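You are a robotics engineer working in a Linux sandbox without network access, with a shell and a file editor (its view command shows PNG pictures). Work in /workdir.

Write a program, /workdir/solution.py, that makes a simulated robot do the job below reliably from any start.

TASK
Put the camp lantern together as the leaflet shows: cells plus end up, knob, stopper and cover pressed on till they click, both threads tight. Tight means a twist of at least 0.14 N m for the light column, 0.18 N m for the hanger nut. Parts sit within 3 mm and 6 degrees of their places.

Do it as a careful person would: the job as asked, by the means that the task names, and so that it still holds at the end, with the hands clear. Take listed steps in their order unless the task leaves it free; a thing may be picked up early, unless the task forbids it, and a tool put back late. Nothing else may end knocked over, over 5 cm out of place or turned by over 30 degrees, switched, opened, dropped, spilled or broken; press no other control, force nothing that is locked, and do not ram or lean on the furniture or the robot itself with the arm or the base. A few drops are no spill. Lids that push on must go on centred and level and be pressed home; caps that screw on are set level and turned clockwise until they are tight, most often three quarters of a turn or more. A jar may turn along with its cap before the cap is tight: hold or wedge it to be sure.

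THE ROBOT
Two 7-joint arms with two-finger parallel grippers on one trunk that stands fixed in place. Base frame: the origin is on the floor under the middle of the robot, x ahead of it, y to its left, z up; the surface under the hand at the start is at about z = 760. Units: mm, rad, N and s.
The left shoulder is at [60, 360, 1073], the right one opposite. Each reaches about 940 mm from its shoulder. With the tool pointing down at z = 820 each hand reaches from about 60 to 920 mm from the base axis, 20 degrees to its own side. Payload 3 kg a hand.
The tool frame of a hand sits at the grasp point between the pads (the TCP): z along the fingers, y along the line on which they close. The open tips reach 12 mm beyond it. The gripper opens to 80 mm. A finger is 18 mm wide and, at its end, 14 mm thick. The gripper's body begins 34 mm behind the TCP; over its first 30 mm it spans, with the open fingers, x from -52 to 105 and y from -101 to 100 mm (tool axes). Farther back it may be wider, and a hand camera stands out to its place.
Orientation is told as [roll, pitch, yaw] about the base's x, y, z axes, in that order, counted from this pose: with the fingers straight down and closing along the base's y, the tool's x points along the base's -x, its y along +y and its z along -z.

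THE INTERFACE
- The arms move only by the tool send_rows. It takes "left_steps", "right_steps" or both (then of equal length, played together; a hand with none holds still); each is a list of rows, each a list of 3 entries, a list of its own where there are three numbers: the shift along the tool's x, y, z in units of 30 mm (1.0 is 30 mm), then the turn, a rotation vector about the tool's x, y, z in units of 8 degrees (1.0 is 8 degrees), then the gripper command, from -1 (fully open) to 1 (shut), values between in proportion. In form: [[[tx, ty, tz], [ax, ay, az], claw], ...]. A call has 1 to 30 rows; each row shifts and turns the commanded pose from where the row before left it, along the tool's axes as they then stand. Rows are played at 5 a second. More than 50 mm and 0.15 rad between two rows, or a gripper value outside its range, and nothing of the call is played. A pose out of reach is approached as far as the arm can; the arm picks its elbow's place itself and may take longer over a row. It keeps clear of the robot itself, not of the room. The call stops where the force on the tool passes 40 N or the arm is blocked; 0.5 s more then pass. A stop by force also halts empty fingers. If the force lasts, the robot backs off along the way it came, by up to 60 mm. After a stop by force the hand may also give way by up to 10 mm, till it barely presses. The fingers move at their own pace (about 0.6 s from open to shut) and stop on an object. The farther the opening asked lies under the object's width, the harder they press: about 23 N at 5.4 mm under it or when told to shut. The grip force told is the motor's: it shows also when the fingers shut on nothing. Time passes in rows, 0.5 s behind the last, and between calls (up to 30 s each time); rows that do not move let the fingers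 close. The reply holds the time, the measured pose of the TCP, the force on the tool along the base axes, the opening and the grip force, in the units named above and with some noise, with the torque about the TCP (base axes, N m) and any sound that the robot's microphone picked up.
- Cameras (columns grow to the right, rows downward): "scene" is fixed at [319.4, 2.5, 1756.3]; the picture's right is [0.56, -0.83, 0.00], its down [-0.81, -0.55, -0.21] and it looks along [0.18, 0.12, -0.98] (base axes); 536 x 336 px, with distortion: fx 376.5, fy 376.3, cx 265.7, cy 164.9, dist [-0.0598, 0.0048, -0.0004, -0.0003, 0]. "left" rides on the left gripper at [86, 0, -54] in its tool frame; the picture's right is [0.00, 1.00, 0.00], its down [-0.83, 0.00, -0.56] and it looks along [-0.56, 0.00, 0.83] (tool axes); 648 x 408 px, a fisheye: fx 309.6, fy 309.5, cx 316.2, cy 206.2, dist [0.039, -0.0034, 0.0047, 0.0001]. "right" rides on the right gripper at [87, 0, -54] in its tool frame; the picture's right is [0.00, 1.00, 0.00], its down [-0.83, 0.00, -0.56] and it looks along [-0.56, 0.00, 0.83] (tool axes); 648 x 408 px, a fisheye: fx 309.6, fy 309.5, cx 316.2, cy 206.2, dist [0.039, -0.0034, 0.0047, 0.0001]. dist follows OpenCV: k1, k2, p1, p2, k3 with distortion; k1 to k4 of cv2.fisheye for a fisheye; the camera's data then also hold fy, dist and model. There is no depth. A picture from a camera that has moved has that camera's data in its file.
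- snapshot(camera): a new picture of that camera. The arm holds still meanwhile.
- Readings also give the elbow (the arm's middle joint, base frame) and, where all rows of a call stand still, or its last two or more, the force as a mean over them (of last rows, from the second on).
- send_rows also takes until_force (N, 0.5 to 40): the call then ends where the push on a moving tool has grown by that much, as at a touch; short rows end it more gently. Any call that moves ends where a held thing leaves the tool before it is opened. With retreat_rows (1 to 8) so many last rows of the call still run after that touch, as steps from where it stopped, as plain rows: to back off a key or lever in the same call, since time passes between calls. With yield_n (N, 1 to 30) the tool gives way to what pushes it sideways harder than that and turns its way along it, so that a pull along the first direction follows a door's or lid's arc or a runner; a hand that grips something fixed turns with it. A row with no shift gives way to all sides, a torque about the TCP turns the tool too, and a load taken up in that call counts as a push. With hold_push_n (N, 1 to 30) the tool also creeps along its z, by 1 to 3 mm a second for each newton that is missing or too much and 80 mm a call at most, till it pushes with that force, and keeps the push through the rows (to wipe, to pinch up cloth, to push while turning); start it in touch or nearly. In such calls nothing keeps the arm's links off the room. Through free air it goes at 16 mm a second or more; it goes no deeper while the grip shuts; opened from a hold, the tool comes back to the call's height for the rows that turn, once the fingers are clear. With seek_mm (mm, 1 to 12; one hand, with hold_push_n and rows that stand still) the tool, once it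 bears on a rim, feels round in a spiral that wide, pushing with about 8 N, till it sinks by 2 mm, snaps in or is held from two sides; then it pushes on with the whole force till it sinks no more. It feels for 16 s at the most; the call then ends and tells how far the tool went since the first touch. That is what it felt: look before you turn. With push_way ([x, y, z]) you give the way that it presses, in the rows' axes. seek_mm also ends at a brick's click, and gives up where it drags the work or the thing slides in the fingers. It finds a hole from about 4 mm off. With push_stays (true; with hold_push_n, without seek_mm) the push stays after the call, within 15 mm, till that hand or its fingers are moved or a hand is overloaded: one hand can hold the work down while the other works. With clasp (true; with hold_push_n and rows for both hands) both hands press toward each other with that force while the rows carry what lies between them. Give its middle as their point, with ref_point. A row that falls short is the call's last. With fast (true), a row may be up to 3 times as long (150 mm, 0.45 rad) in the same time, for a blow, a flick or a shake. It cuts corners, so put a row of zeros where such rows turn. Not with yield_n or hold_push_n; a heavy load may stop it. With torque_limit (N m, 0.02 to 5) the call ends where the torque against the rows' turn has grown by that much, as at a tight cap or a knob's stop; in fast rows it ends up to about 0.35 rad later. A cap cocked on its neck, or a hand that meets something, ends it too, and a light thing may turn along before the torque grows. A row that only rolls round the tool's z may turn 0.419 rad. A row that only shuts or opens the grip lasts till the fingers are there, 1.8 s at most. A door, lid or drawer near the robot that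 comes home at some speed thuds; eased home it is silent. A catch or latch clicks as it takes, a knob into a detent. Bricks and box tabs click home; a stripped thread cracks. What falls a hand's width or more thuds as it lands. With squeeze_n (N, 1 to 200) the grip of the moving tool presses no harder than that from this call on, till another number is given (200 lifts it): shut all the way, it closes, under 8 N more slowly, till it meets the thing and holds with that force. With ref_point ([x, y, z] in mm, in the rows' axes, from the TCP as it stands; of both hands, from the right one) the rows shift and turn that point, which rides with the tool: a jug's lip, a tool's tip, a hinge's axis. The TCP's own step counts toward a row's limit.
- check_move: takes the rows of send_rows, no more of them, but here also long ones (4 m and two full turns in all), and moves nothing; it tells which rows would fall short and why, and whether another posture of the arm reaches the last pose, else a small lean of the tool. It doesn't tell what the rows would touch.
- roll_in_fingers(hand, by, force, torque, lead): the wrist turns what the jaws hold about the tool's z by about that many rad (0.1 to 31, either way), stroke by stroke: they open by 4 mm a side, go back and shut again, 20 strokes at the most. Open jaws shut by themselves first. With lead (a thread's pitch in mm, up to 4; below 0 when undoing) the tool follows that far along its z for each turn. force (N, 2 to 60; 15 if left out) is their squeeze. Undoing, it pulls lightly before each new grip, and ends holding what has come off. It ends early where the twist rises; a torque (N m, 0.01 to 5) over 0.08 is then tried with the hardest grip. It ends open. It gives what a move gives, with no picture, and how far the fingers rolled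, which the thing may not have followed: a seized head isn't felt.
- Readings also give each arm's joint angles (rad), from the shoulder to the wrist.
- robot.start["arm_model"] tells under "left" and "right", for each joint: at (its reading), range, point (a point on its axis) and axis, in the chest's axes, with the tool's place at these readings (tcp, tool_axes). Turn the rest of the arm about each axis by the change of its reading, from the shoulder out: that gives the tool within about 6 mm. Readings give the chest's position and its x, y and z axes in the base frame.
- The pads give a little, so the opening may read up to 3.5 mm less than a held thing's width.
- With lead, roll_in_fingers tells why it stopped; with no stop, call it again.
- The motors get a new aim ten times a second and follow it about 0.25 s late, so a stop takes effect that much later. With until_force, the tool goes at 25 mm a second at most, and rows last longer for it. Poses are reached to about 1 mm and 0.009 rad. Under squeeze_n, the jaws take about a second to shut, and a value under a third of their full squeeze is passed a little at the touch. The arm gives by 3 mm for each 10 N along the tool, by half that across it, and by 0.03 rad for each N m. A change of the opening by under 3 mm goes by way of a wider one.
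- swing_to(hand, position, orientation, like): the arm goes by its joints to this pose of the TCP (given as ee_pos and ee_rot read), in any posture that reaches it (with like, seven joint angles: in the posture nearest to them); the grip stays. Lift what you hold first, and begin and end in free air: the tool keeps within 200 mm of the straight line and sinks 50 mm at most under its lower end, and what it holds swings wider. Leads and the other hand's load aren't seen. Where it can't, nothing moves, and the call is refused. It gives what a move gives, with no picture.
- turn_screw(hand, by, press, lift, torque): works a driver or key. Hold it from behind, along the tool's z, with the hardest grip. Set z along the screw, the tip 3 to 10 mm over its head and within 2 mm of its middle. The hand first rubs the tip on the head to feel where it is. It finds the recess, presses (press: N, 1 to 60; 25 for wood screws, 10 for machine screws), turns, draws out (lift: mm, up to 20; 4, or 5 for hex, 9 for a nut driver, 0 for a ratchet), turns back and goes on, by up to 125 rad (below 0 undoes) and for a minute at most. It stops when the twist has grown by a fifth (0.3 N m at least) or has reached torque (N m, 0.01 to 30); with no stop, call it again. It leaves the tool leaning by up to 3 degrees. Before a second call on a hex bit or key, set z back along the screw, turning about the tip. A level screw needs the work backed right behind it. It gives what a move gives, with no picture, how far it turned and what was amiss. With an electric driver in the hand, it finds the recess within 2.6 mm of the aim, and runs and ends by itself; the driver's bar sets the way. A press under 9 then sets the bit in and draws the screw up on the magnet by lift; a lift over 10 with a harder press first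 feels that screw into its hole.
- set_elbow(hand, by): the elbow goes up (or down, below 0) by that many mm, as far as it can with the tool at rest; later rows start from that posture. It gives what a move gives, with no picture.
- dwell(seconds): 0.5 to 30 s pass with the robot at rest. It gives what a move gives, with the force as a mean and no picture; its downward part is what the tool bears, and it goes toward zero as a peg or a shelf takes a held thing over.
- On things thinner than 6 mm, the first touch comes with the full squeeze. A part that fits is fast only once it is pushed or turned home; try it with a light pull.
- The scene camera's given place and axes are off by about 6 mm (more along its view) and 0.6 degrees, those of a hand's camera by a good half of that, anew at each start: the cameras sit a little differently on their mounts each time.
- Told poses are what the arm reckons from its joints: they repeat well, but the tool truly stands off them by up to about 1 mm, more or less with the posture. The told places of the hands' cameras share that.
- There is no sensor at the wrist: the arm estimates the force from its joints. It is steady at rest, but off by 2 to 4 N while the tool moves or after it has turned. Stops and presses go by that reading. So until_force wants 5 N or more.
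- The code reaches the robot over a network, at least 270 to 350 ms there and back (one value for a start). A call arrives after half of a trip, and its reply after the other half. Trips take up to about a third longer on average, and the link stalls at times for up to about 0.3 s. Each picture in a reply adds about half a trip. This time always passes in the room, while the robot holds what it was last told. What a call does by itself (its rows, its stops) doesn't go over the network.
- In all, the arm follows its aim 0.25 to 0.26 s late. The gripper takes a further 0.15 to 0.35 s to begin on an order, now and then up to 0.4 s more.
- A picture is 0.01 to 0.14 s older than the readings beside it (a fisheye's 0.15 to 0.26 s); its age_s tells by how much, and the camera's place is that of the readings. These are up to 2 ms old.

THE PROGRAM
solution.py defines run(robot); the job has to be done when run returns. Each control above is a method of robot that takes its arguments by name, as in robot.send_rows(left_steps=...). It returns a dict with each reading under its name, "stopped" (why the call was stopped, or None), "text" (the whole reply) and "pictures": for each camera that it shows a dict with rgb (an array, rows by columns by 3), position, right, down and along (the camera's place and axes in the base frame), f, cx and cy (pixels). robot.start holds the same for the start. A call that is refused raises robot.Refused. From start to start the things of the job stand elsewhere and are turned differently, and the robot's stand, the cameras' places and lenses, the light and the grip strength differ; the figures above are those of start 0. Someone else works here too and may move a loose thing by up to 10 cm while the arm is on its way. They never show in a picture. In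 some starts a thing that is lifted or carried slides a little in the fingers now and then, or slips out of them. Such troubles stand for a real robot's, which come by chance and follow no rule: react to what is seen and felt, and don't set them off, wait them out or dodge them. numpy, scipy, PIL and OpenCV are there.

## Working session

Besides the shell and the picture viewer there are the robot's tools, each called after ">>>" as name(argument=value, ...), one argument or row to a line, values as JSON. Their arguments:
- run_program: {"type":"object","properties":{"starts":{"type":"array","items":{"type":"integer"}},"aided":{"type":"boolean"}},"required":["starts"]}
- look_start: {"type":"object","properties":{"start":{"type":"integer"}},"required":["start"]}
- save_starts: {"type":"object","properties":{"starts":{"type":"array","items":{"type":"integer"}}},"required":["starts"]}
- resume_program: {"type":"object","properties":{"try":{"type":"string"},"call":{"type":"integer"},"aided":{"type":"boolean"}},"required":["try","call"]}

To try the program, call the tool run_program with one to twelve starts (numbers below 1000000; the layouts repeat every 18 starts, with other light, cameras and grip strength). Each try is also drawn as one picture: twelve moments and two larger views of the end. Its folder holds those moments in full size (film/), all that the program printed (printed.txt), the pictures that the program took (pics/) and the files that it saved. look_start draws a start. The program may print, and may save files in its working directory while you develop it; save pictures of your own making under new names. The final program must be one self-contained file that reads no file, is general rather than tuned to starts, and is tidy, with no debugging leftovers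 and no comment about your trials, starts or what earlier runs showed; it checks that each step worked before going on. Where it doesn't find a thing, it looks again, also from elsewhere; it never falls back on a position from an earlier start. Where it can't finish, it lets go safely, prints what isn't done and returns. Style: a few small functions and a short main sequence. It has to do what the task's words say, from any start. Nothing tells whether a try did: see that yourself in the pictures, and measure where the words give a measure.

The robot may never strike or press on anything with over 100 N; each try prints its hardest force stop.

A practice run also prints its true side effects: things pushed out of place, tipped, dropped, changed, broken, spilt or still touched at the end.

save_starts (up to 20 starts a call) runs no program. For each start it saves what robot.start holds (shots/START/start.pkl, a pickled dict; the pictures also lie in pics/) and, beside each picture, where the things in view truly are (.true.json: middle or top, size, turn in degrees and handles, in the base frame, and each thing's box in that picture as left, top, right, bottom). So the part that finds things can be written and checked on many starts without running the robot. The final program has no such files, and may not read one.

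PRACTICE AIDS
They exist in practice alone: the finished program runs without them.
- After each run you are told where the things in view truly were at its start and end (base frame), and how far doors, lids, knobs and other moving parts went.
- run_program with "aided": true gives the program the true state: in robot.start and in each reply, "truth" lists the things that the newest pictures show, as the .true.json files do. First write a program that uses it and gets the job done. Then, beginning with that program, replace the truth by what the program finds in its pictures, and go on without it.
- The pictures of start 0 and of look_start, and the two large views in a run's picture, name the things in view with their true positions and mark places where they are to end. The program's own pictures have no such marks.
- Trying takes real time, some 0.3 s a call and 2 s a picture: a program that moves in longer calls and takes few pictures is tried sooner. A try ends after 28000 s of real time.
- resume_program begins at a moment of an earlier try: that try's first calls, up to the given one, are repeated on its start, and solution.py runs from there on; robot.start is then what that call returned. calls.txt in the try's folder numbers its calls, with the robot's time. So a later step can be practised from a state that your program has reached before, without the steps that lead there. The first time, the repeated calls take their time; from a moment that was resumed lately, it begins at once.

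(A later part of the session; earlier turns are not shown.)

```bash
cd /workdir && sed -n 1,150p runs/030_start13/printed.txt | cut -c1-190
```

```text
[18 35s] stock True 16s cpu
[26 67s] mount [-3.64, 0.84, -0.58, 0.08, 0.12, 0.23] support 0.89 8
[35 91s] mount [-0.2, 0.94, -3.37, -0.12, 0.19, -0.1] support 0.91 8
[35 91s] stock True 42s cpu
       base [656.4  30.  767.4] y-99.3 l0.0 0.41
       cover [418.6 305.7 767. ] y36.9 l0.0 0.51
       roof [ 501.8 -162.7  766.7] y10.3 l0.0 0.45
       globe [462.6 -24.1 766.9] y3.5 l0.0 0.45
       cell [640.4 129.4 767.2] y0.0 l0.0 0.47
       cell [624.6 336.4 767.3] y0.0 l0.0 0.47
       cell [641.4 220.2 767. ] y2.0 l0.0 0.40
       cell [641.7 258.  766.5] y-4.0 l0.0 0.39
       stopper [391.6  51.3 766.9] y-2.8 l0.0 0.46
       knob [399.6 103.9 766.5] y1.0 l0.0 0.43
       column [486.9 207.8 766.9] y3.0 l0.0 0.41
       nut [ 390.7 -215.5  767.5] y0.0 l0.0 0.47
       rod [641.4 -83.  766.4] y0.0 l0.0 0.46
       rod [ 641.4 -197.2  765.8] y0.0 l0.0 0.45
       rod [ 641.7 -158.9  766.2] y0.0 l0.0 0.44
       rod [ 641.5 -121.   766.2] y0.0 l0.0 0.43
[35 91s] drawing None 2.2
[35 91s] === step 0 knob: knob [399.6 103.9 766.5] y1.0 l0.0 left tilt 0 -> [597.8  61.9 789.4] y-9.3 l0.0 cost 2.2 (0s)
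[39 129s]   measure knob [399.3 103.8 765.7] y1.0 l0.5 moved [-0.4 -0.1 -0.8 -0.3 -0.4  0. ] ev 0.27 | err [-0.8 -0.1 -0.3] yaw 2.0 tilt 0
[42 134s]   feel 9 free short [-0.7 -0.4 -0.3] F [1.  0.1 0.1]
[46 140s]   hold knob tip moved [-0.5  0.1 -0.2] turn [-0.   6.2 -0. ] sup 0.79 32 w 19.0 | err [ 0.3 -0.9 -0.8] yaw -8.0 tilt 1
[46 140s]   track [656.5  29.3 766.2] y-99.3 l0.3 moved [ 0.7  0.2 -1.2  0.2 -0.1 -0. ] sup 0.88 458 | err [-0.4 -0.1  0.1] yaw -99.0 tilt 0
[48 143s]   feel 9 free short [-0.8 -1.  -0.2] F [ 0.8 -0.2  0.3]
[49 143s]   hold knob tip moved [-0.3  0.2 -0.5] turn [-0.1 -0.5 -0. ] sup 0.69 34 w 19.0 | err [ 0.1 -0.6  0.2] yaw -8.0 tilt 6
[49 143s]   track [656.5  29.6 766.3] y-99.3 l0.1 moved [-0.3 -0.1  0.1 -0.1  0.  -0. ] sup 0.86 820 | err [-0.3  0.2  0.3] yaw -99.0 tilt 0
[52 147s]   lined [-0.1  0.1 11.3]
[53 148s]   feel 5 free short [ 1.2  0.1 -0. ] F [ 0.4 -0.9  3.1]
[57 152s]    HEARD snap
[58 153s]   click True push 5.9
[63 159s]   track [656.2  29.8 766.1] y-99.2 l0.1 moved [-0.1 -0.3 -0.2 -0.1  0.   0.1] sup 0.90 697 | err [-0.6 -0.6  0.1] yaw -99.0 tilt 0
[63 159s]   fitted knob rel [ 0.  -0.1 -0.6] ev 0.23 sup 0.96 | err [-0.6 -0.4 -0.6] yaw -8.0 tilt 0
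[63 159s] === step 1 stopper: stopper [391.6  51.3 766.9] y-2.8 l0.0 left tilt 0 -> [590.5  18.2 780.8] y80.8 l0.1 cost 3.0 (0s)
[67 167s]   measure stopper [391.5  50.8 766.5] y-0.4 l0.4 moved [-0.1 -0.4 -0.3 -0.4  0.1  2.4] ev 0.28 | err [-0.5 -0.1  1. ] yaw 180.0 tilt 0
[70 172s]   feel 9 free short [-0.1 -0.5 -0.1] F [-0.9 -0.3  0.3]
[74 179s]   hold stopper tip moved [-0.2 -0.   0.2] turn [ 0.  -1.1  0. ] sup 0.70 42 w 19.1 | err [-0.1 -0.8  0.4] yaw -99.0 tilt 0
[74 179s]   track [656.   30.1 766.5] y-99.2 l0.3 moved [-0.2 -0.3  0.3  0.2  0.3  0. ] sup 0.90 502 | err [-0.9 -0.4  0.4] yaw -99.0 tilt 0
[76 182s]   feel 9 free short [0.3 0.6 0.4] F [ 0.6  0.2 -0.9]
[77 182s]   hold stopper tip moved [-0.1  0.   0. ] turn [-0.  -0.3  0. ] sup 0.73 42 w 19.1 | err [0.3 0.  0. ] yaw -99.0 tilt 2
[77 182s]   track [655.9  29.7 766.5] y-99.3 l0.3 moved [ 0.3  0.   0.1 -0.  -0.1 -0.1] sup 0.85 882 | err [-0.9 -0.7  0.5] yaw -99.0 tilt 0
[81 187s]   lined [0.3 0.6 9.7]
[82 189s]    HEARD snap
[82 189s]   feel 5 TOUCH short [ 0.4 -0.1 -0.1] F [-0.2  0.8  1.6]
[83 190s]   click True push 1.8
[88 195s]   track [656.3  29.8 766.2] y-99.3 l0.1 moved [-0.1  0.4 -0.3 -0.1 -0.1 -0. ] sup 0.91 738 | err [-0.5 -0.6  0.2] yaw -99.0 tilt 0
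[88 195s]   fitted stopper rel [ 0.  -0.1  0.9] ev 0.28 sup 0.89 | err [-0.5  0.2  0.2] yaw -99.0 tilt 0
[88 195s] === step 2 cell: cell [640.4 129.4 767.2] y0.0 l0.0 left tilt 0 -> [673.6   5.7 772.3] y-84.3 l0.1 cost 0.0 (0s)
[92 203s]   measure cell [640.3 129.6 766.4] y0.0 l0.2 moved [-0.2  0.2 -0.9 -0.1 -0.1  0. ] ev 0.32 | err [-0.8 -0.3 -0.1] yaw -123.0 tilt 0
[95 208s]   feel 9 free short [ 0.4 -0.1  0.1] F [0.2 1.1 0.3]
[99 215s]   hold cell tip moved [-0.5 -1.1  0.5] turn [ 0.5 -0.3  0. ] sup 0.86 94 w 17.4 | err [-0.9 -0.1  0. ] yaw 153.0 tilt 0
[99 215s]   track [655.8  29.8 766.1] y-99.3 l0.1 moved [ 0.  -0.5 -0.2 -0.1  0.   0. ] sup 0.85 766 | err [-0.9 -0.6  0.1] yaw -99.0 tilt 0
[101 218s]   feel 9 free short [-0.8 -0.2 -0.5] F [-0.9 -0.1 -0.8]
[102 218s]   hold cell tip moved [-0.5  0.5  0. ] turn [-0.2  0.  -0. ] sup 0.81 95 w 17.4 | err [-0.1 -0.8  0. ] yaw 153.0 tilt 1
[102 218s]   track [656.1  29.8 766. ] y-99.3 l0.1 moved [ 0.   0.2 -0.1 -0.   0.  -0. ] sup 0.83 1522 | err [-0.7 -0.7  0. ] yaw -99.0 tilt 0
[106 222s]   lined [-0.3 -0.6 34.2]
[107 225s]   feel 5 TOUCH short [ 0.1 -0.1  0.9] F [1.  0.2 1.2]
[112 231s]   track [656.   29.6 766.1] y-99.3 l0.1 moved [ 0.2  0.   0.1 -0.   0.  -0. ] sup 0.86 774 | err [-0.8 -0.9  0.1] yaw -99.0 tilt 0
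[112 231s]   fitted cell rel [-0.1 -0.2 -0. ] ev 0.20 sup 0.83 | err [-0.9 -0.5 -0.5] yaw 153.0 tilt 0
[112 231s] === step 3 cell: cell [624.6 336.4 767.3] y0.0 l0.0 left tilt 0 -> [680.2  46.9 772.1] y-99.3 l0.1 cost 0.0 (0s)
[116 239s]   measure cell [624.6 336.6 766.3] y0.0 l0.1 moved [-0.1  0.2 -1.  -0.1 -0.1 -0. ] ev 0.30 | err [-0.5 -0.4 -0.2] yaw -137.0 tilt 0
[119 245s]   feel 9 free short [-0.1 -0.9  0.2] F [ 0.9 -0.8  0.3]
[123 252s]   hold cell tip moved [-0.8 -0.  -0.1] turn [-0.2 -0.7 -0. ] sup 0.80 95 w 17.6 | err [-1.1 -0.2 -0.5] yaw 125.0 tilt 1
[123 252s]   track [655.8  29.6 766.2] y-99.4 l0.1 moved [ 0.  -0.2  0.2  0.  -0.2 -0. ] sup 0.88 742 | err [-0.9 -0.7  0.2] yaw -99.0 tilt 0
[125 256s]   feel 9 free short [-0.6  0.1 -0.5] F [ 0.1 -0.5 -0.3]
[126 256s]   hold cell tip moved [-0.1  0.1  0.3] turn [-0.2  0.5  0. ] sup 0.77 92 w 17.4 | err [-0.6 -0.1 -0. ] yaw 124.0 tilt 1
[126 256s]   track [656.   29.6 766.1] y-99.3 l0.3 moved [ 0.   0.2 -0.1 -0.1 -0.2  0. ] sup 0.87 1411 | err [-0.7 -0.8  0.1] yaw -99.0 tilt 0
[127 258s]   lined [-0.2 -0.  36. ]
[128 261s]   feel 5 TOUCH short [-0.2  0.   1.2] F [ 0.9 -0.6  0. ]
[133 267s]   track [656.   29.5 766.1] y-99.3 l0.3 moved [ 0.1  0.  -0.   0.  -0.1  0.1] sup 0.86 820 | err [-0.7 -0.9  0.1] yaw -99.0 tilt 0
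[133 267s]   fitted cell rel [-0.1 -0.2  0.3] ev 0.23 sup 0.85 | err [-0.1  0.2 -0.2] yaw 124.0 tilt 0
[133 267s] === step 4 cell: cell [641.4 220.2 767. ] y2.0 l0.0 left tilt 0 -> [638.7  53.6 772. ] y80.7 l0.3 cost 0.1 (0s)
[137 275s]   measure cell [641.8 220.3 765.7] y2.0 l0.2 moved [ 0.3  0.1 -1.3 -0.1 -0.2 -0. ] ev 0.27 | err [-0.3 -0.6 -0.8] yaw -90.0 tilt 0
[140 280s]   feel 9 free short [0.5 0.6 0.6] F [-0.6  0.6  0.1]
[144 287s]   hold cell tip moved [-0.2 -0.  -0.1] turn [-0.1  0.1  0. ] sup 0.78 92 w 17.4 | err [-0.  -0.7 -0.6] yaw -12.0 tilt 0
[144 287s]   track [656.1  29.8 766.5] y-99.3 l0.2 moved [-0.3 -0.   0.4  0.1  0.1 -0.1] sup 0.87 930 | err [-0.7 -0.6  0.5] yaw -99.0 tilt 0
[146 291s]   feel 9 free short [-1.  -1.  -0.1] F [-1.1 -0.3  0.1]
[147 291s]   hold cell tip moved [-0.2  0.1 -0.1] turn [ 0.1  0.1 -0. ] sup 0.78 92 w 17.4 | err [ 0.1 -0.7 -1.1] yaw -12.0 tilt 0
[147 291s]   track [656.1  29.6 766.7] y-99.3 l0.2 moved [ 0.2  0.1  0.2 -0.1 -0.   0.1] sup 0.83 1674 | err [-0.6 -0.7  0.7] yaw -99.0 tilt 0
[151 296s]   lined [-0.5 -0.2 33.5]
[152 299s]   feel 5 free short [0.6 0.1 0.4] F [0.9 0.6 2.2]
[157 304s]   track [656.2  29.5 766.3] y-99.3 l0.3 moved [ 0.1  0.1 -0.4  0.2 -0.  -0.1] sup 0.86 978 | err [-0.7 -0.9  0.2] yaw -99.0 tilt 0
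[157 304s]   fitted cell rel [ 0.2 -0.1 -0.3] ev 0.21 sup 0.78 | err [-0.4 -0.6 -0.7] yaw -12.0 tilt 0
[157 304s] === step 5 cell: cell [641.7 258.  766.5] y-4.0 l0.0 left tilt 0 -> [632.   12.2 772.3] y-174.3 l0.3 cost 0.7 (0s)
[161 312s]   measure cell [641.2 258.7 765.8] y-4.0 l0.2 moved [-0.6  0.7 -0.7  0.   0.2 -0. ] ev 0.27 | err [-0.7 -0.3 -0.7] yaw -90.0 tilt 0
[164 317s]   feel 9 free short [-0.3 -0.2 -1. ] F [-1.3 -1.6  0.1]
[168 326s]   hold cell tip moved [-1.3 -0.5 -0.2] turn [ 0.3 -1.7  0. ] sup 0.90 92 w 17.6 | err [ 0.4  0.1 -0.3] yaw 99.0 tilt 0
[168 326s]   track [656.1  29.7 766. ] y-99.3 l0.0 moved [-0.2 -0.2 -0.3 -0.2  0.2  0. ] sup 0.90 854 | err [-0.7 -0.7  0. ] yaw -99.0 tilt 0
[170 330s]   feel 9 free short [0.1 0.3 0.7] F [ 0.3 -0.1 -0.4]
[171 330s]   hold cell tip moved [ 0.3  0.  -0.4] turn [ 0.  -0.2  0. ] sup 0.86 95 w 17.6 | err [ 0.4 -0.2  0.6] yaw 99.0 tilt 2
[171 330s]   track [656.   29.7 766.1] y-99.3 l0.1 moved [-0.  -0.   0.1 -0.  -0.   0. ] sup 0.86 1623 | err [-0.7 -0.7  0.1] yaw -99.0 tilt 0
[174 334s]   lined [ 0.2 -0.1 33.8]
[175 337s]   feel 5 free short [0.6 0.5 1.6] F [-2.2 -0.3  2. ]
[180 342s]   track [655.9  29.5 766. ] y-99.3 l0.1 moved [ 0.2 -0.1 -0.1  0.   0.  -0. ] sup 0.90 790 | err [-0.9 -0.9  0. ] yaw -99.0 tilt 0
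[180 342s]   fitted cell rel [-0.2  0.1 -0.4] ev 0.21 sup 0.86 | err [-0.9 -0.5 -0.9] yaw 99.0 tilt 0
[180 342s] === step 6 cover: cover [418.6 305.7 767. ] y36.9 l0.0 left tilt 0 -> [655.9  29.6 796. ] y-9.3 l0.1 cost 0.0 (0s)
[184 351s]   measure cover [418.5 305.6 766.6] y36.8 l0.1 moved [-0.1  0.  -0.4  0.1  0.1 -0.2] ev 0.39 | err [-0.5 -0.4  0.5] yaw 37.0 tilt 0
[187 356s]   feel 9 free short [-0.1  0.4  0.2] F [ 1.7 -1.  -0.8]
[191 363s]   hold cover tip moved [-0.7 -0.2  0.1] turn [-0.  -0.2 -0.4] sup 0.79 411 w 47.8 | err [-1.  -0.8  0.4] yaw -8.0 tilt 0
[191 363s]   track [655.7  29.6 766.2] y-99.3 l0.2 moved [-0.  -0.2  0.2  0.1  0.2  0. ] sup 0.85 527 | err [-1.1 -0.9  0.1] yaw -99.0 tilt 0
[193 368s]   feel 9 free short [-0.3 -0.2  0.2] F [ 1.9  0.1 -3.3]
[194 368s]   hold cover tip moved [ 0.5  0.4 -0.3] turn [-0.1 -0.   0.1] sup 0.75 411 w 47.8 | err [-0.2 -0.   0.6] yaw -9.0 tilt 0
[194 368s]   track [655.6  29.6 766.3] y-99.3 l0.2 moved [-0.  -0.1  0.1 -0.1  0.   0. ] sup 0.83 651 | err [-1.2 -0.9  0.3] yaw -99.0 tilt 0
[198 373s]   lined [-0.3 -0.1  9.9]
[199 374s]   feel 5 TOUCH short [ 0.1 -0.2  1.2] F [1.  0.6 0.8]
[201 376s]    HEARD snap
[202 377s]   click True push 4.4
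[207 383s]   track [655.8  29.8 769.4] y-100.3 l0.2 moved [-0.2  0.1  3.1  0.  -0.  -1. ] sup 0.90 58 | err [-1.  -0.4  3.4] yaw -99.0 tilt 0
[207 383s]   fitted cover rel [ 0.3 -0.1 -2.9] ev 0.40 sup 0.91 | err [-1.3 -0.6  0.4] yaw -9.0 tilt 0
[207 383s] === step 7 column: column [486.9 207.8 766.9] y3.0 l0.0 left tilt 0 -> [655.7  29.5 863.7] y-100.3 l0.2 cost 0.0 (0s)
[211 392s]   measure column [486.8 207.7 766.4] y3.0 l0.4 moved [-0.1 -0.1 -0.5  0.  -0.4  0. ] ev 0.30 | err [-0.5 -0.3  0.1] yaw 18.0 tilt 0
[214 398s]   feel 9 free short [-0.4 -0.1 -0.1] F [ 0.6  0.9 -0.3]
[218 406s]   hold column tip moved [-0.5 -1.4  0. ] turn [ 0.8 -0.7  0. ] sup 0.82 152 w 19.0 | err [-0.1 -0.3  0.4] yaw -85.0 tilt 1
[218 406s]   track [655.9  30.  766.7] y-99.3 l0.1 moved [-0.1  0.1 -2.7  0.1 -0.2  1. ] sup 0.82 733 | err [-0.9 -0.4  0.6] yaw -99.0 tilt 0
[220 409s]   feel 9 free short [-0.7 -0.2 -0.3] F [0.3 0.  0.2]
[221 409s]   hold column tip moved [-0.4  0.4 -0.7] turn [-0.1 -0.  -0. ] sup 0.79 147 w 19.0 | err [-1.  -0.5  0.7] yaw -84.0 tilt 1
[221 409s]   track [656.   29.8 766.8] y-99.3 l0.1 moved [ 0.1  0.1  0.1 -0.  -0.   0. ] sup 0.83 1460 | err [-0.8 -0.6  0.8] yaw -99.0 tilt 0
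[224 412s]   lined [0.2 0.2 9.2]
[225 414s]   feel 5 free short [ 0.4  0.6 -0.2] F [ 0.1 -0.2 -0.5]
[228 418s]    HEARD pop
[271 502s]   twist 0.075
[299 548s]   twist 0.082
[327 595s]   twist 0.113
[340 610s]   click False push 3.7
[345 616s]   track [655.8  29.5 766.3] y-100.4 l0.2 moved [ 0.4 -0.1 -0.5  0.  -0.2 -1.1] sup 0.82 721 | err [ 0.  -0.6  0.2] yaw -100.0 tilt 0
[345 616s]   fitted column rel [0.2 0.1 0.4] ev 0.30 sup 0.91 | err [-0.2  0.   0.7] yaw -86.0 tilt 0
[345 616s] === step 8 globe: globe [462.6 -24.1 766.9] y3.5 l0.0 left tilt 0 -> [655.6  29.8 854.3] y109.6 l0.2 cost 0.8 (0s)
[349 623s]   measure globe [462.1 -25.  765.9] y3.5 l0.5 moved [-0.6 -0.8 -1.  -0.5  0.2 -0. ] ev 0.28 | err [-0.8 -0.7 -0.1] yaw -135.0 tilt 0
[352 628s]   feel 9 free short [-0.2  0.2 -0.6] F [ 0.9 -0.3 -0.3]
[356 636s]   hold globe tip moved [0.8 0.6 0.6] turn [-0.3  0.8 -0. ] sup 0.79 240 w 55.1 | err [ 0.5 -0.1 -0.6] yaw -28.0 tilt 1
[356 636s]   track [655.   29.7 766.1] y-100.4 l0.4 moved [-0.  -0.8 -0.2 -0.4 -0.1  0.1] sup 0.88 820 | err [-0.7 -0.4  0.1] yaw -100.0 tilt 0
[358 642s]   feel 9 free short [ 0.  -0.6 -1. ] F [0.8 0.3 1. ]
[359 642s]   hold globe tip moved [-0.4  0.4 -0.4] turn [-0.1  0.  -0. ] sup 0.82 249 w 55.1 | err [-0.1  0.3 -0.5] yaw -28.0 tilt 0
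[359 642s]   track [655.1  29.7 766.3] y-100.5 l0.4 moved [-0.1  0.1  0.2  0.  -0.  -0.1] sup 0.84 1517 | err [-0.6 -0.3  0.4] yaw -100.0 tilt 0
[363 647s]   lined [-0.6  0.5 15.4]
[364 648s]    HEARD snap
[364 648s]   feel 5 free short [ 0.  -0.3  1. ] F [0.  1.6 1.5]
[369 654s]   track [655.1  29.8 766.2] y-100.4 l0.3 moved [-0.1 -0.  -0.1 -0.   0.1  0.1] sup 0.85 665 | err [-0.6 -0.2  0.2] yaw -100.0 tilt 0
[369 654s]   fitted globe rel [ 0.4  0.2 -0.8] ev 0.30 sup 0.91 | err [-0.3 -0.4 -0.6] yaw -28.0 tilt 0
[369 654s] === step 9 rod: rod [641.4 -83.  766.4] y0.0 l0.0 right tilt 0 -> [682.   -8.4 842.1] y49.6 l0.3 cost 1.7 (0s)
[374 669s]   measure rod [642.1 -82.8 765.8] y0.0 l0.2 moved [ 0.7  0.2 -0.6 -0.  -0.2 -0. ] ev 0.29 | err [-0.1  0.2  0.3] yaw -90.0 tilt 0
[377 674s]   feel 9 free short [-0.3  0.4 -0.2] F [-0.8  0.6  0.7]
[381 680s]   hold rod tip moved [-0.2 -0.6 -0.1] turn [ 0.2 -0.1 -0. ] sup 0.91 73 w 9.1 | err [-0.4  0.9 -0. ] yaw -40.0 tilt 1
[381 680s]   track [656.7  30.1 766.3] y-100.3 l0.1 moved [-0.5  1.5  0.2  0.3  0.2  0.1] sup 0.74 834 | err [ 0.9 -0.   0.3] yaw -100.0 tilt 0
[383 687s]   feel 9 free short [ 0.4 -0.8 -0.5] F [ 0.7 -0.3 -1.9]
[384 687s]   hold rod tip moved [-0.4  0.2 -0. ] turn [-0.1 -0.4  0. ] sup 0.80 73 w 9.1 | err [-0.7  1.   0.4] yaw -40.0 tilt 0
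[384 687s]   track [656.9  29.9 767.3] y-100.4 l0.1 moved [ 0.2  0.2  1.  -0.   0.  -0.1] sup 0.72 1502 | err [ 1.1 -0.2  1.3] yaw -100.0 tilt 0
[385 689s]   lined [ 0.  -0.2 15.2]
```

View /workdir/runs/030_start13/film.png

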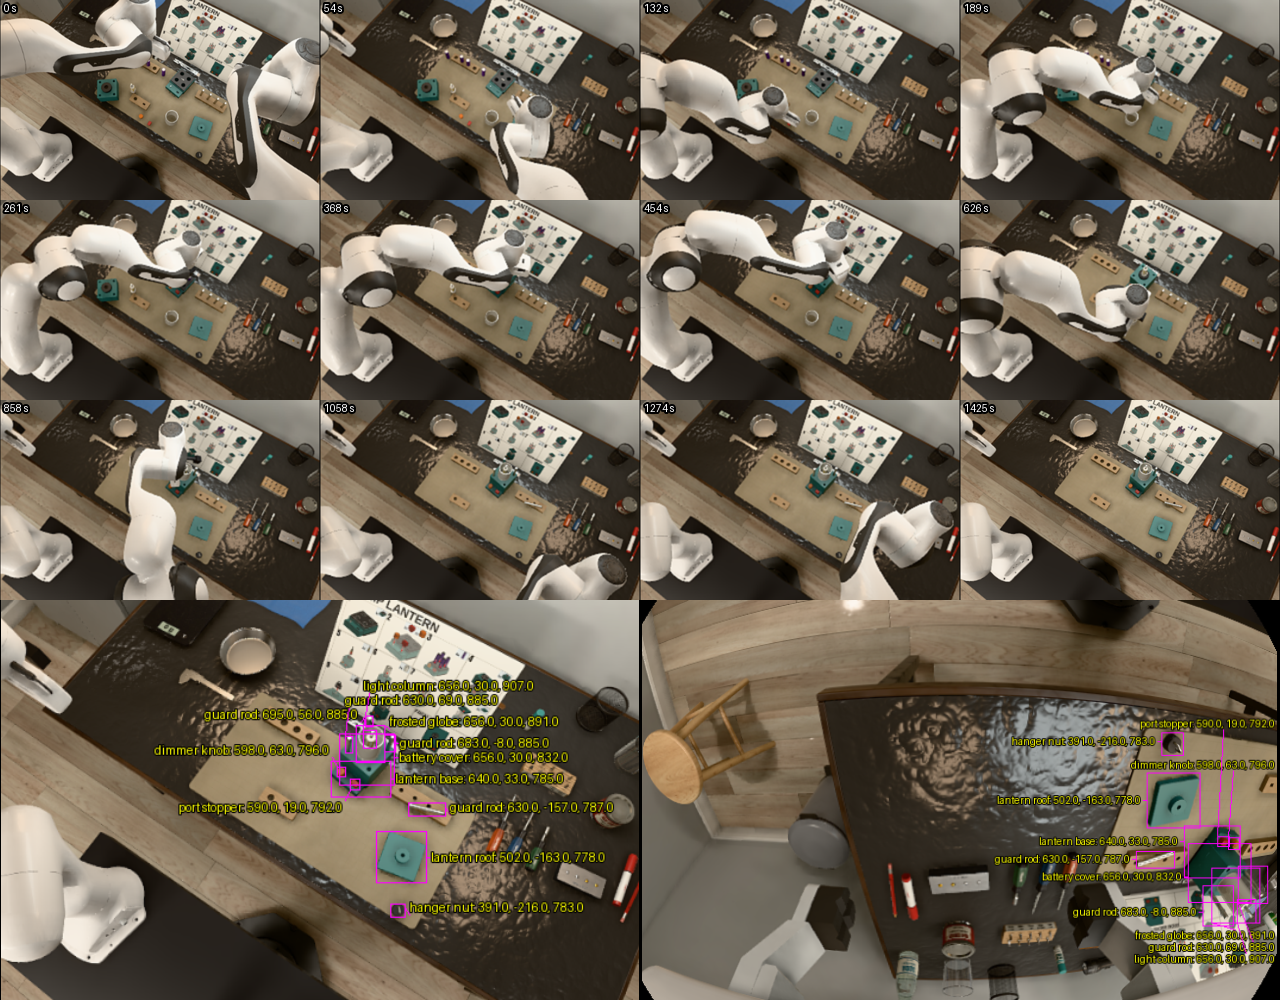

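```bash
cd /workdir && sed -n 150,260p runs/030_start13/printed.txt | grep -v -e "lined" -e "^       " | cut -c1-170 | head -75
```

```text
[386 690s]   feel 5 TOUCH short [ 0.  -0.2 11.8] F [ 2.1 -1.4  1. ]
[388 692s]   hold rod tip moved [-0.3  0.2 -0. ] turn [-0.  -0.4  0. ] sup 0.79 73 w 9.1 | err [0.2 0.8 0.2] yaw -40.0 tilt 1
[388 692s]   track [656.8  29.8 767.5] y-100.4 l0.1 moved [ 0.1 -0.   0.2  0.  -0.1 -0. ] sup 0.71 1337 | err [ 1.  -0.3  1.5] yaw -100.0 tilt 0
[393 698s]   feel 5 TOUCH short [ 0.1 -0.7 11.8] F [-1.1  0.2  0.1]
[399 704s]   feel 5 TOUCH short [ 0.4 -0.4 11.9] F [-0.9  0.2  0.1]
[405 711s]   feel 5 TOUCH short [ 0.1  0.2 -0.3] F [ 0.2 -0.5  1.2]
[410 717s]   track [656.7  30.3 766.6] y-100.2 l0.1 moved [-0.5 -0.2 -0.9 -0.1  0.1  0.2] sup 0.76 875 | err [0.9 0.1 0.6] yaw -100.0 tilt 0
[410 717s]   fitted rod rel [-0.   0.1 -0.5] ev 0.26 sup 0.81 | err [ 0.2  0.8 -0.3] yaw -41.0 tilt 0
[410 717s] === step 10 rod: rod [ 641.5 -121.   766.2] y0.0 l0.0 left tilt 0 -> [694.9  56.8 842.7] y109.8 l0.1 cost 2.3 (0s)
[415 733s]   measure rod [ 641.3 -121.9  765.3] y0.0 l0.2 moved [-0.2 -0.8 -0.9 -0.1 -0.2  0. ] ev 0.26 | err [-0.9 -0.8 -0.2] yaw -90.0 tilt 0
[418 738s]   feel 9 free short [-0.  -0.6 -0.7] F [-0.6  0.8  0.5]
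[422 746s]   hold rod tip moved [-0.9  0.6 -0.2] turn [-0.2 -0.6  0. ] sup 0.96 73 w 9.4 | err [ 0.1  0.5 -0.2] yaw 20.0 tilt 0
[422 746s]   track [655.   29.6 765.2] y-100.4 l0.2 moved [ 1.  -1.6 -1.5 -0.3 -0.1 -0.2] sup 0.89 638 | err [-0.7 -0.5 -0.8] yaw -100.0 tilt 0
[424 752s]   feel 9 free short [-0.2 -1.3 -0.6] F [0.6 0.6 0.8]
[425 752s]   hold rod tip moved [ 0.6 -0.4 -0.1] turn [ 0.1  0.3 -0. ] sup 0.57 73 w 9.4 | err [-0.4 -0.6  0. ] yaw 20.0 tilt 1
[425 752s]   track [654.9  29.7 765.6] y-100.4 l0.2 moved [-0.1 -0.1  0.4 -0.  -0.1 -0.1] sup 0.83 1285 | err [-0.8 -0.4 -0.3] yaw -100.0 tilt 0
[429 758s]   feel 5 free short [0.  0.3 1.5] F [-0.5  1.   2.8]
[434 763s]   track [654.7  29.2 765.3] y-100.5 l0.3 moved [ 0.5 -0.1 -0.3 -0.1 -0.1 -0.1] sup 0.80 650 | err [-0.9 -0.8 -0.6] yaw -100.0 tilt 0
[434 763s]   fitted rod rel [-0.  -0.  -0.2] ev 0.20 sup 0.87 | err [-1.2 -0.  -1.6] yaw 20.0 tilt 0
[434 763s] === step 11 rod: rod [ 641.4 -197.2  765.8] y0.0 l0.0 right tilt 0 -> [628.7  67.9 841.4] y34.5 l0.3 cost 1.6 (0s)
[439 777s]   measure rod [ 642.1 -196.5  765.6] y0.0 l0.1 moved [ 0.7  0.7 -0.2 -0.  -0.1  0. ] ev 0.29 | err [0.  0.5 0.1] yaw -90.0 tilt 0
[442 782s]   feel 9 free short [-0.5  0.5 -0.5] F [ 2.1 -0.5 -0.8]
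[446 790s]   hold rod tip moved [-1.1 -0.1 -0.3] turn [ 0.  -0.7 -0. ] sup 0.93 72 w 9.2 | err [-0.3  1.3  0.4] yaw -56.0 tilt 1
[446 790s]   track [656.   30.3 765.4] y-100.5 l0.1 moved [-1.3  1.1  0.   0.2  0.2  0.1] sup 0.90 619 | err [ 0.3  0.2 -0.6] yaw -100.0 tilt 0
[448 797s]   feel 9 free short [ 0.4 -1.3 -0.4] F [ 2.5 -0.9  2.3]
[449 797s]   hold rod tip moved [ 4.5  0.2 -2.1] turn [-0.3  0.4 -0. ] sup 0.57 82 w 9.2 | err [ 1.6 -2.1  1.6] yaw -55.0 tilt 1
[449 797s]   track [656.3  30.  766.3] y-100.5 l0.0 moved [ 0.2  0.4  0.9  0.1 -0.1  0. ] sup 0.84 1149 | err [ 0.6 -0.1  0.3] yaw -100.0 tilt 0
[454 803s]   feel 5 TOUCH short [-0.1  0.5 15. ] F [ 0.1 -1.2  1.8]
[456 804s]   hold rod tip moved [-11.5   0.2   1. ] turn [-0.2 -6.2 -0. ] sup 0.64 71 w 9.2 | err [-2.1  3.8  0.9] yaw -56.0 tilt 0
[456 804s]   track [656.3  29.9 766.4] y-100.7 l0.1 moved [ 0.1 -0.   0.1 -0.  -0.  -0.2] sup 0.75 1014 | err [ 0.6 -0.1  0.4] yaw -100.0 tilt 0
[460 809s]   feel 5 TOUCH short [-0.5  0.9 13.5] F [-2.2  0.6  1. ]
[463 813s]   feel 5 TOUCH short [ 0.4 -0.2 13.3] F [ 0.6 -0.9 -0.5]
[469 819s]   feel 5 TOUCH short [-0.2  0.1 13.2] F [0.9 0.3 1.2]
[475 825s]   feel 5 TOUCH short [-0.8  0.4 13.5] F [-0.2 -0.2  0.7]
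[478 829s]   feel 5 TOUCH short [ 0.3  0.  13.5] F [ 0.6 -0.8  0.3]
[483 834s]   feel 5 TOUCH short [ 0.1  0.4 13.2] F [ 0.4 -1.6 -0.3]
[487 838s]   feel 5 TOUCH short [ 0.3  0.1 13.3] F [-0.7  1.  -0.1]
[493 844s]   feel 5 TOUCH short [ 0.3  0.7 13.4] F [ 0.1 -0.9  1.7]
[499 851s]   feel 5 TOUCH short [ 0.2 -0.1 13.3] F [ 0.1  0.4 -0.3]
[502 854s]   feel 5 TOUCH short [-0.2 -0.  13.4] F [ 0.9  0.3 -0.6]
[507 859s]   feel 5 TOUCH short [ 0.7 -0.3 13.3] F [ 0.1 -0.9 -1.1]
Trouble: the rod does not go in.
[512 867s]   hold rod tip moved [ 4.6 -0.1 -0.2] turn [0.1 3.3 0. ] sup 0.88 73 w 9.2 | err [0.  1.8 1.2] yaw -90.0 tilt 7
[514 870s]   feel 5 TOUCH short [-0.4  1.1 21.2] F [-0.5 -0.7 -0.4]
[538 915s] stock True 24s cpu
[538 915s] === step 11 rod: rod [ 641.4 -158.7  765.9] y-0.0 l0.0 left tilt 10 -> [629.1  68.6 842.9] y-10.3 l0.0 cost 2.9 (0s)
[542 950s]   measure rod [ 641.2 -159.3  765.6] y-0.0 l0.2 moved [-0.2 -0.6 -0.2  0.  -0.2 -0. ] ev 0.22 | err [-1.  -0.3  0.1] yaw -90.0 tilt 0
[545 954s]   feel 9 free short [-0.7  0.2 -0.8] F [ 0.7 -0.6 -0.7]
[549 962s]   hold rod tip moved [-1.2  0.   0.1] turn [-0.1 -0.8  0. ] sup 0.83 78 w 8.8 | err [-0.3 -0.6 -0.5] yaw -100.0 tilt 1
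[549 962s]   track [655.4  29.9 766.4] y-100.2 l0.2 moved [ 0.4 -0.2 -0.6 -0.1  0.2  0.1] sup 0.81 1164 | err [-0.3 -0.3  0.4] yaw -100.0 tilt 0
[551 968s]   feel 9 free short [ 0.2 -0.5  0.2] F [-0.5  1.   0.4]
[552 968s]   hold rod tip moved [ 0.4 -0.2 -0.3] turn [0.  0.3 0. ] sup 0.91 78 w 8.8 | err [-0.3 -0.9 -0.6] yaw -100.0 tilt 1
[552 968s]   track [655.3  29.8 766.5] y-100.2 l0.1 moved [ 0.1 -0.1  0.1 -0.  -0.1  0. ] sup 0.78 2176 | err [-0.4 -0.4  0.5] yaw -100.0 tilt 0
[557 975s]   feel 5 TOUCH short [ 0.3 -0.5 11.5] F [-0.4  0.6  0.6]
[559 976s]   hold rod tip moved [-0.3  0.2  0.1] turn [-0.1 -0.3  0. ] sup 0.92 78 w 8.8 | err [-0.7 -0.8 -0.4] yaw -100.0 tilt 1
[559 976s]   track [655.4  29.8 766.4] y-100.2 l0.1 moved [-0.   0.1 -0.1  0.  -0.1  0. ] sup 0.74 2021 | err [-0.3 -0.4  0.5] yaw -100.0 tilt 0
[564 982s]   feel 5 TOUCH short [0.4 0.9 1. ] F [ 0.3  0.3 -0.5]
[569 988s]   track [655.3  29.9 766.3] y-100.2 l0.2 moved [-0.1 -0.2 -0.2 -0.1  0.1 -0. ] sup 0.77 1215 | err [-0.4 -0.3  0.3] yaw -100.0 tilt 0
[569 988s]   fitted rod rel [-0.4  0.3 -0.7] ev 0.31 sup 0.89 | err [-0.9 -0.6 -0.8] yaw -100.0 tilt 0
Trouble: there is no way to fit the rod.
[590 1030s] stock True 26s cpu
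Trouble: there is no way to fit the rod.
[611 1097s] stock True 20s cpu
[611 1097s] === step 12 rod: rod [ 331.  -311.9  758.7] y-1.2 l0.0 right tilt 0 -> [617.1   3.5 843.2] y19.7 l0.0 cost 1.2 (0s)
Trouble: the rod is not where it was seen.
[637 1168s] stock True 27s cpu
[637 1168s] === step 12 rod: rod [ 325.3 -182.8  762.7] y0.0 l0.0 left tilt 0 -> [617.3   3.5 843.1] y-145.3 l0.0 cost 1.0 (0s)
Trouble: the rod is not where it was seen.
[662 1248s] stock True 24s cpu
Trouble: there is no way to fit the rod.
[683 1312s] stock True 29s cpu
```

```bash
cd /workdir && for s in 1 12 17; do echo "##### $s"; grep -e "===" -e HEARD -e Trouble -e twist -e click -e STOPPED -e drawing -e REACH -e "^The " runs/030_start$s/printed.txt | cut -c1-135 | awk '/step 14/{c++} c<2' | head -60 | sed 's/=== step//'; done
```

```text
##### 1
[35 93s] drawing None 4.6
[35 93s]  0 knob: knob [ 537.5 -201.5  766.4] y0.0 l0.0 left tilt 0 -> [743.3  60.4 788.3] y177.2 l0.0 cost 2.9 (0s)
[75 178s]    HEARD snap
[76 179s]   click True push 6.2
[81 186s]  1 stopper: stopper [457.8 -37.7 766.2] y63.4 l0.0 left tilt 0 -> [723.5  99.8 781.7] y-62.7 l0.2 cost 3.1 (0s)
[99 216s]    HEARD snap
[100 217s]   click True push 2.7
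[105 224s]  2 cell: cell [692.6 308.3 766.2] y-2.0 l0.0 left tilt 0 -> [649.4  60.5 773. ] y-32.9 l0.4 cost 0.1 (0s)
[129 261s]  3 cell: cell [692.2 270.5 766.1] y4.0 l0.0 left tilt 0 -> [668.7  23.3 773.1] y-62.9 l0.1 cost 0.0 (0s)
[151 297s]  4 cell: cell [692.5 346.5 765.8] y-0.0 l0.0 left tilt 0 -> [706.3  42.5 773. ] y-168.0 l0.2 cost 0.1 (0s)
[173 336s]  5 cell: cell [760.2 160.2 759.5] y-4.0 l0.0 left tilt 0 -> [686.7  80.  772.5] y-33.0 l0.3 cost 0.9 (0s)
[194 371s]  6 cover: cover [578.4 376.5 766.5] y41.6 l0.0 left tilt 0 -> [678.3  51.6 796.3] y-153.0 l0.3 cost 0.0 (0s)
[213 405s]    HEARD snap
[214 406s]   click True push 3.7
[219 412s]  7 column: column [404.8 118.5 760.2] y3.0 l0.0 left tilt 0 -> [678.1  51.7 861. ] y-32.7 l0.4 cost 0.1 (0s)
[266 514s]    HEARD pop
[284 540s]   twist 0.388
[297 555s]   click False push 8.4
[302 561s]  8 globe: globe [603.5 208.5 766.2] y0.1 l0.0 left tilt 0 -> [674.3  53.  858.2] y-87.5 l0.9 cost 1.0 (0s)
[325 600s]  9 rod: rod [692.  -33.7 765.8] y0.0 l0.0 left tilt 0 -> [660.   98.3 849.2] y61.9 l4.3 cost 4.9 (0s)
[349 641s]  10 rod: rod [ 691.8 -109.8  766.1] y0.0 l0.0 right tilt 0 -> [628.6  40.8 849.7] y-87.9 l5.0 cost 4.8 (0s)
[379 693s]  11 rod: rod [ 691.7 -147.7  766. ] y0.0 l0.0 right tilt 0 -> [685.7   9.5 842.9] y-12.5 l5.5 cost 3.1 (0s)
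[421 754s]  12 rod: rod [692.  -71.8 766.1] y0.0 l0.0 right tilt 20 -> [716.   69.  842.3] y-87.6 l5.6 cost 5.2 (0s)
Trouble: the rod does not go in.
Trouble: there is no way to fit the rod.
Trouble: there is no way to fit the rod.
[573 1049s]  12 rod: rod [421.1 316.6 759.4] y-4.4 l0.0 left tilt 0 -> [663.1  96.7 847.4] y-72.7 l0.0 cost 0.6 (0s)
Trouble: the rod is not where it was seen.
Trouble: there is no way to fit the rod.
Trouble: there is no way to fit the rod.
Trouble: there is no way to fit the rod.
Trouble: there is no way to fit the rod.
##### 12
[35 93s] drawing ('right', '[695.6 -42.8 765.9] y-29.9 l0.0') 7.0
[52 159s]  0 knob: knob [ 546.4 -217.8  765.1] y0.0 l0.0 right tilt 0 -> [653.9 -91.2 788.5] y15.0 l0.2 cost 1.8 (0s)
[71 190s]    HEARD snap
[72 191s]   click True push 4.0
[77 197s]  1 stopper: stopper [505.3 -33.5 759.9] y32.9 l0.0 right tilt 10 -> [ 692.  -113.   781.5] y-30.0 l0.1 cost 6.1 (0s)
[94 225s]    HEARD snap
[95 226s]   click True push 1.7
[100 232s]  2 cell: cell [759.2 223.5 767. ] y0.0 l0.0 left tilt 10 -> [733.  -39.9 772.5] y-0.0 l0.1 cost 3.0 (0s)
[125 276s]  3 cell: cell [791.9 159.5 766.3] y4.0 l0.0 left tilt 0 -> [696.3 -18.3 771.6] y59.9 l0.3 cost 1.5 (0s)
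[148 312s]  4 cell: cell [791.7 121.4 766.1] y0.0 l0.0 left tilt 0 -> [675.3 -54.7 771.7] y-30.1 l0.4 cost 2.1 (0s)
[178 356s]  5 cell: cell [792.1  83.3 766.1] y0.0 l0.0 left tilt 10 -> [711.9 -75.9 771.5] y-60.1 l0.3 cost 4.1 (0s)
[202 395s]  6 cover: cover [560.1 211.6 766.5] y73.1 l0.0 left tilt 0 -> [704.  -46.8 796.1] y59.9 l0.4 cost 1.1 (0s)
[223 429s]    HEARD snap
[224 430s]   click True push 3.9
[229 437s]  7 column: column [505.8  36.1 760.4] y-0.0 l0.0 right tilt 0 -> [703.8 -47.1 860.2] y15.0 l0.1 cost 0.7 (0s)
[248 474s]    HEARD pop
[292 561s]   twist 0.072
[320 608s]   twist -0.058
[348 656s]   twist -0.010
The column did not feel tight.
[361 671s]   click False push 4.0
[366 678s]  8 globe: globe [538.3 -94.5 765.9] y-1.4 l0.0 right tilt 0 -> [704.  -47.8 854.8] y-105.8 l0.3 cost 1.1 (0s)
[385 712s]    HEARD snap
[390 718s]  9 rod: rod [ 792.7 -297.1  765.7] y0.0 l0.0 right tilt 10 -> [749.6 -36.6 842.8] y-60.8 l0.2 cost 3.2 (0s)
[424 769s]  10 rod: rod [ 792.5 -259.   765.2] y0.0 l0.0 right tilt 0 -> [692.9  -2.  842.2] y29.1 l0.1 cost 1.8 (0s)
[446 807s]  11 rod: rod [ 792.5 -220.8  765.9] y0.0 l0.0 right tilt 0 -> [659.3 -58.9 841.6] y-61.3 l0.7 cost 1.3 (0s)
[468 846s]  12 rod: rod [ 792.5 -183.   770.3] y0.0 l0.0 right tilt 0 -> [716.1 -92.9 842.1] y-0.7 l0.2 cost 1.8 (0s)
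Trouble: the rod does not go in.
[574 999s]  12 rod: rod [ 792.2 -182.6  765.1] y0.0 l0.0 right tilt 20 -> [715.5 -92.4 842.7] y89.2 l0.0 cost 4.3 (0s)
[609 1076s]  13 roof: roof [ 684.6 -217.5  765.5] y36.6 l0.0 right tilt 0 -> [704.4 -47.7 920.6] y59.3 l0.2 cost 0.7 (0s)
[633 1114s]  14 nut: nut [ 698.2 -361.7  766.4] y0.0 l0.0 right tilt 0 -> [704.4 -47.4 944.9] y-105.7 l0.3 cost 1.0 (0s)
[655 1151s]    HEARD pop
[675 1197s]    HEARD snap
[698 1234s]   twist -0.092
[702 1241s]    HEARD pop
[704 1246s]    HEARD snap
[708 1256s]    HEARD pop
[709 1258s]    HEARD snap
[710 1260s]    HEARD pop
[711 1261s]    HEARD snap
[712 1263s]    HEARD pop
[721 1277s]    HEARD snap
[726 1282s]   twist -0.153
[730 1289s]    HEARD pop
[735 1301s]    HEARD snap
[736 1305s]    HEARD pop
[737 1307s]    HEARD snap
[740 1312s]    HEARD pop
[741 1317s]    STOPPED stopped in row 18 (right hand): the held thing left the tool; the commanded pose is now the measured one
[754 1331s]   twist 0.088
The nut did not feel tight.
[767 1346s]   click False push 3.5
Trouble: the lantern is not where it was seen.
Trouble: there is no way to fit the nut.
Trouble: the lantern's base is not in sight.
##### 17
[35 96s] drawing None 1.2
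[35 96s]  0 knob: knob [ 445.4 -137.5  766. ] y0.0 l0.0 left tilt 0 -> [612.9  63.1 789.3] y-22.2 l0.0 cost 1.9 (0s)
[103 214s]    HEARD snap
[104 215s]   click True push 5.2
[109 221s]  1 stopper: globe [451.5 -28.8 767.5] y-1.5 l0.0 left tilt 0 -> [587.2 255.8 766. ] y0.0 l0.0 cost 7.1 (0s)
[127 254s]  1 stopper: stopper [441.4  44.5 766.8] y132.5 l0.0 left tilt 0 -> [630.2  23.2 780.5] y112.5 l0.3 cost 3.1 (0s)
[158 298s]    HEARD snap
[159 299s]   click True push 4.5
[164 306s]  2 cell: cell [667.2 329.9 767.8] y0.0 l0.0 left tilt 0 -> [707.5  55.8 772.2] y-142.6 l0.2 cost 0.1 (0s)
[188 347s]  3 cell: cell [692.3 183.  766.3] y-0.0 l0.0 left tilt 0 -> [691.1  94.7 771.4] y22.5 l0.2 cost 0.0 (0s)
[212 386s]  4 cell: cell [692.5 259.  766.4] y-4.0 l0.0 left tilt 0 -> [652.9  78.8 771.7] y-67.6 l0.3 cost 0.1 (0s)
[235 425s]  5 cell: cell [692.2 221.  766.3] y4.0 l0.0 left tilt 0 -> [668.6  40.  771.7] y-22.5 l0.4 cost 0.7 (0s)
[257 462s]  6 cover: cover [494.2 352.4 766.3] y52.1 l0.0 left tilt 0 -> [680.   67.5 796. ] y22.5 l0.2 cost 0.0 (0s)
[277 496s]    HEARD snap
[278 497s]   click True push 2.7
[283 504s]  7 column: column [514.4  43.2 766.4] y3.0 l0.0 left tilt 0 -> [680.   67.7 859.6] y-142.4 l0.4 cost 0.1 (0s)
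[329 605s]    STOPPED stopped in row 1 (left hand): the held thing left the tool; the commanded pose is now the measured one
[335 620s]    HEARD pop
[348 634s]   twist 0.118
[361 650s]   click False push 5.1
[366 657s]  8 globe: globe [587.3 255.8 764.5] y0.3 l0.2 left tilt 0 -> [680.3  67.  854.1] y-11.2 l0.2 cost 0.8 (0s)
[385 691s]    HEARD snap
[390 697s]  9 rod: rod [692.4 -83.3 767.7] y0.0 l0.0 left tilt 10 -> [722.2  46.1 841.3] y3.8 l0.1 cost 3.4 (0s)
[424 748s]  10 rod: rod [ 692.4 -121.3  767.7] y0.0 l0.0 left tilt 10 -> [701.3 108.9 841.5] y-41.2 l0.2 cost 3.9 (0s)
[454 797s]  11 rod: rod [ 692.5 -197.3  767. ] y0.0 l0.0 right tilt 0 -> [638.5  87.3 841.8] y78.9 l0.2 cost 2.2 (0s)
Trouble: the rod does not go in.
[559 961s]  11 rod: rod [ 692.5 -159.1  767.1] y0.0 l0.0 right tilt 0 -> [638.7  87.  842.9] y-115.7 l0.0 cost 2.1 (0s)
Trouble: the rod does not go in.
[666 1143s]  11 rod: rod [ 693.3 -197.6  767.5] y0.0 l0.0 right tilt 20 -> [638.9  87.4 843. ] y-146.4 l0.0 cost 4.3 (0s)
Trouble: there is no way to fit the rod.
[729 1284s]  12 rod: rod [421.7 280.6 758.1] y-4.8 l0.0 left tilt 0 -> [660.2  24.8 843.6] y-116.0 l0.0 cost 0.7 (0s)
Trouble: the rod is not where it was seen.
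[754 1356s]  12 rod: rod [370.2 346.6 763.9] y90.1 l84.1 left tilt 48 -> [660.1  25.  843.1] y49.0 l0.0 cost 4.3 (0s)
Trouble: the rod is not in the fingers.
[784 1449s]  12 rod: rod [ 379.3 -114.3  766.3] y1.0 l0.0 right tilt 0 -> [660.1  24.9 843.2] y49.0 l0.0 cost 1.0 (0s)
Trouble: the rod is not where it was seen.
[809 1525s]  12 rod: rod [482.  182.9 776.2] y-90.5 l89.3 left tilt 40 -> [659.8  25.1 843.2] y49.0 l0.0 cost 4.5 (0s)
[813 1560s]  12 rod: rod [482.4 188.9 776.6] y-95.3 l89.9 left tilt 48 -> [659.8  25.1 843.2] y49.0 l0.0 cost 5.9 (0s)
Trouble: the hand met something on its way to the rod.
Trouble: there is no way to fit the rod.
```

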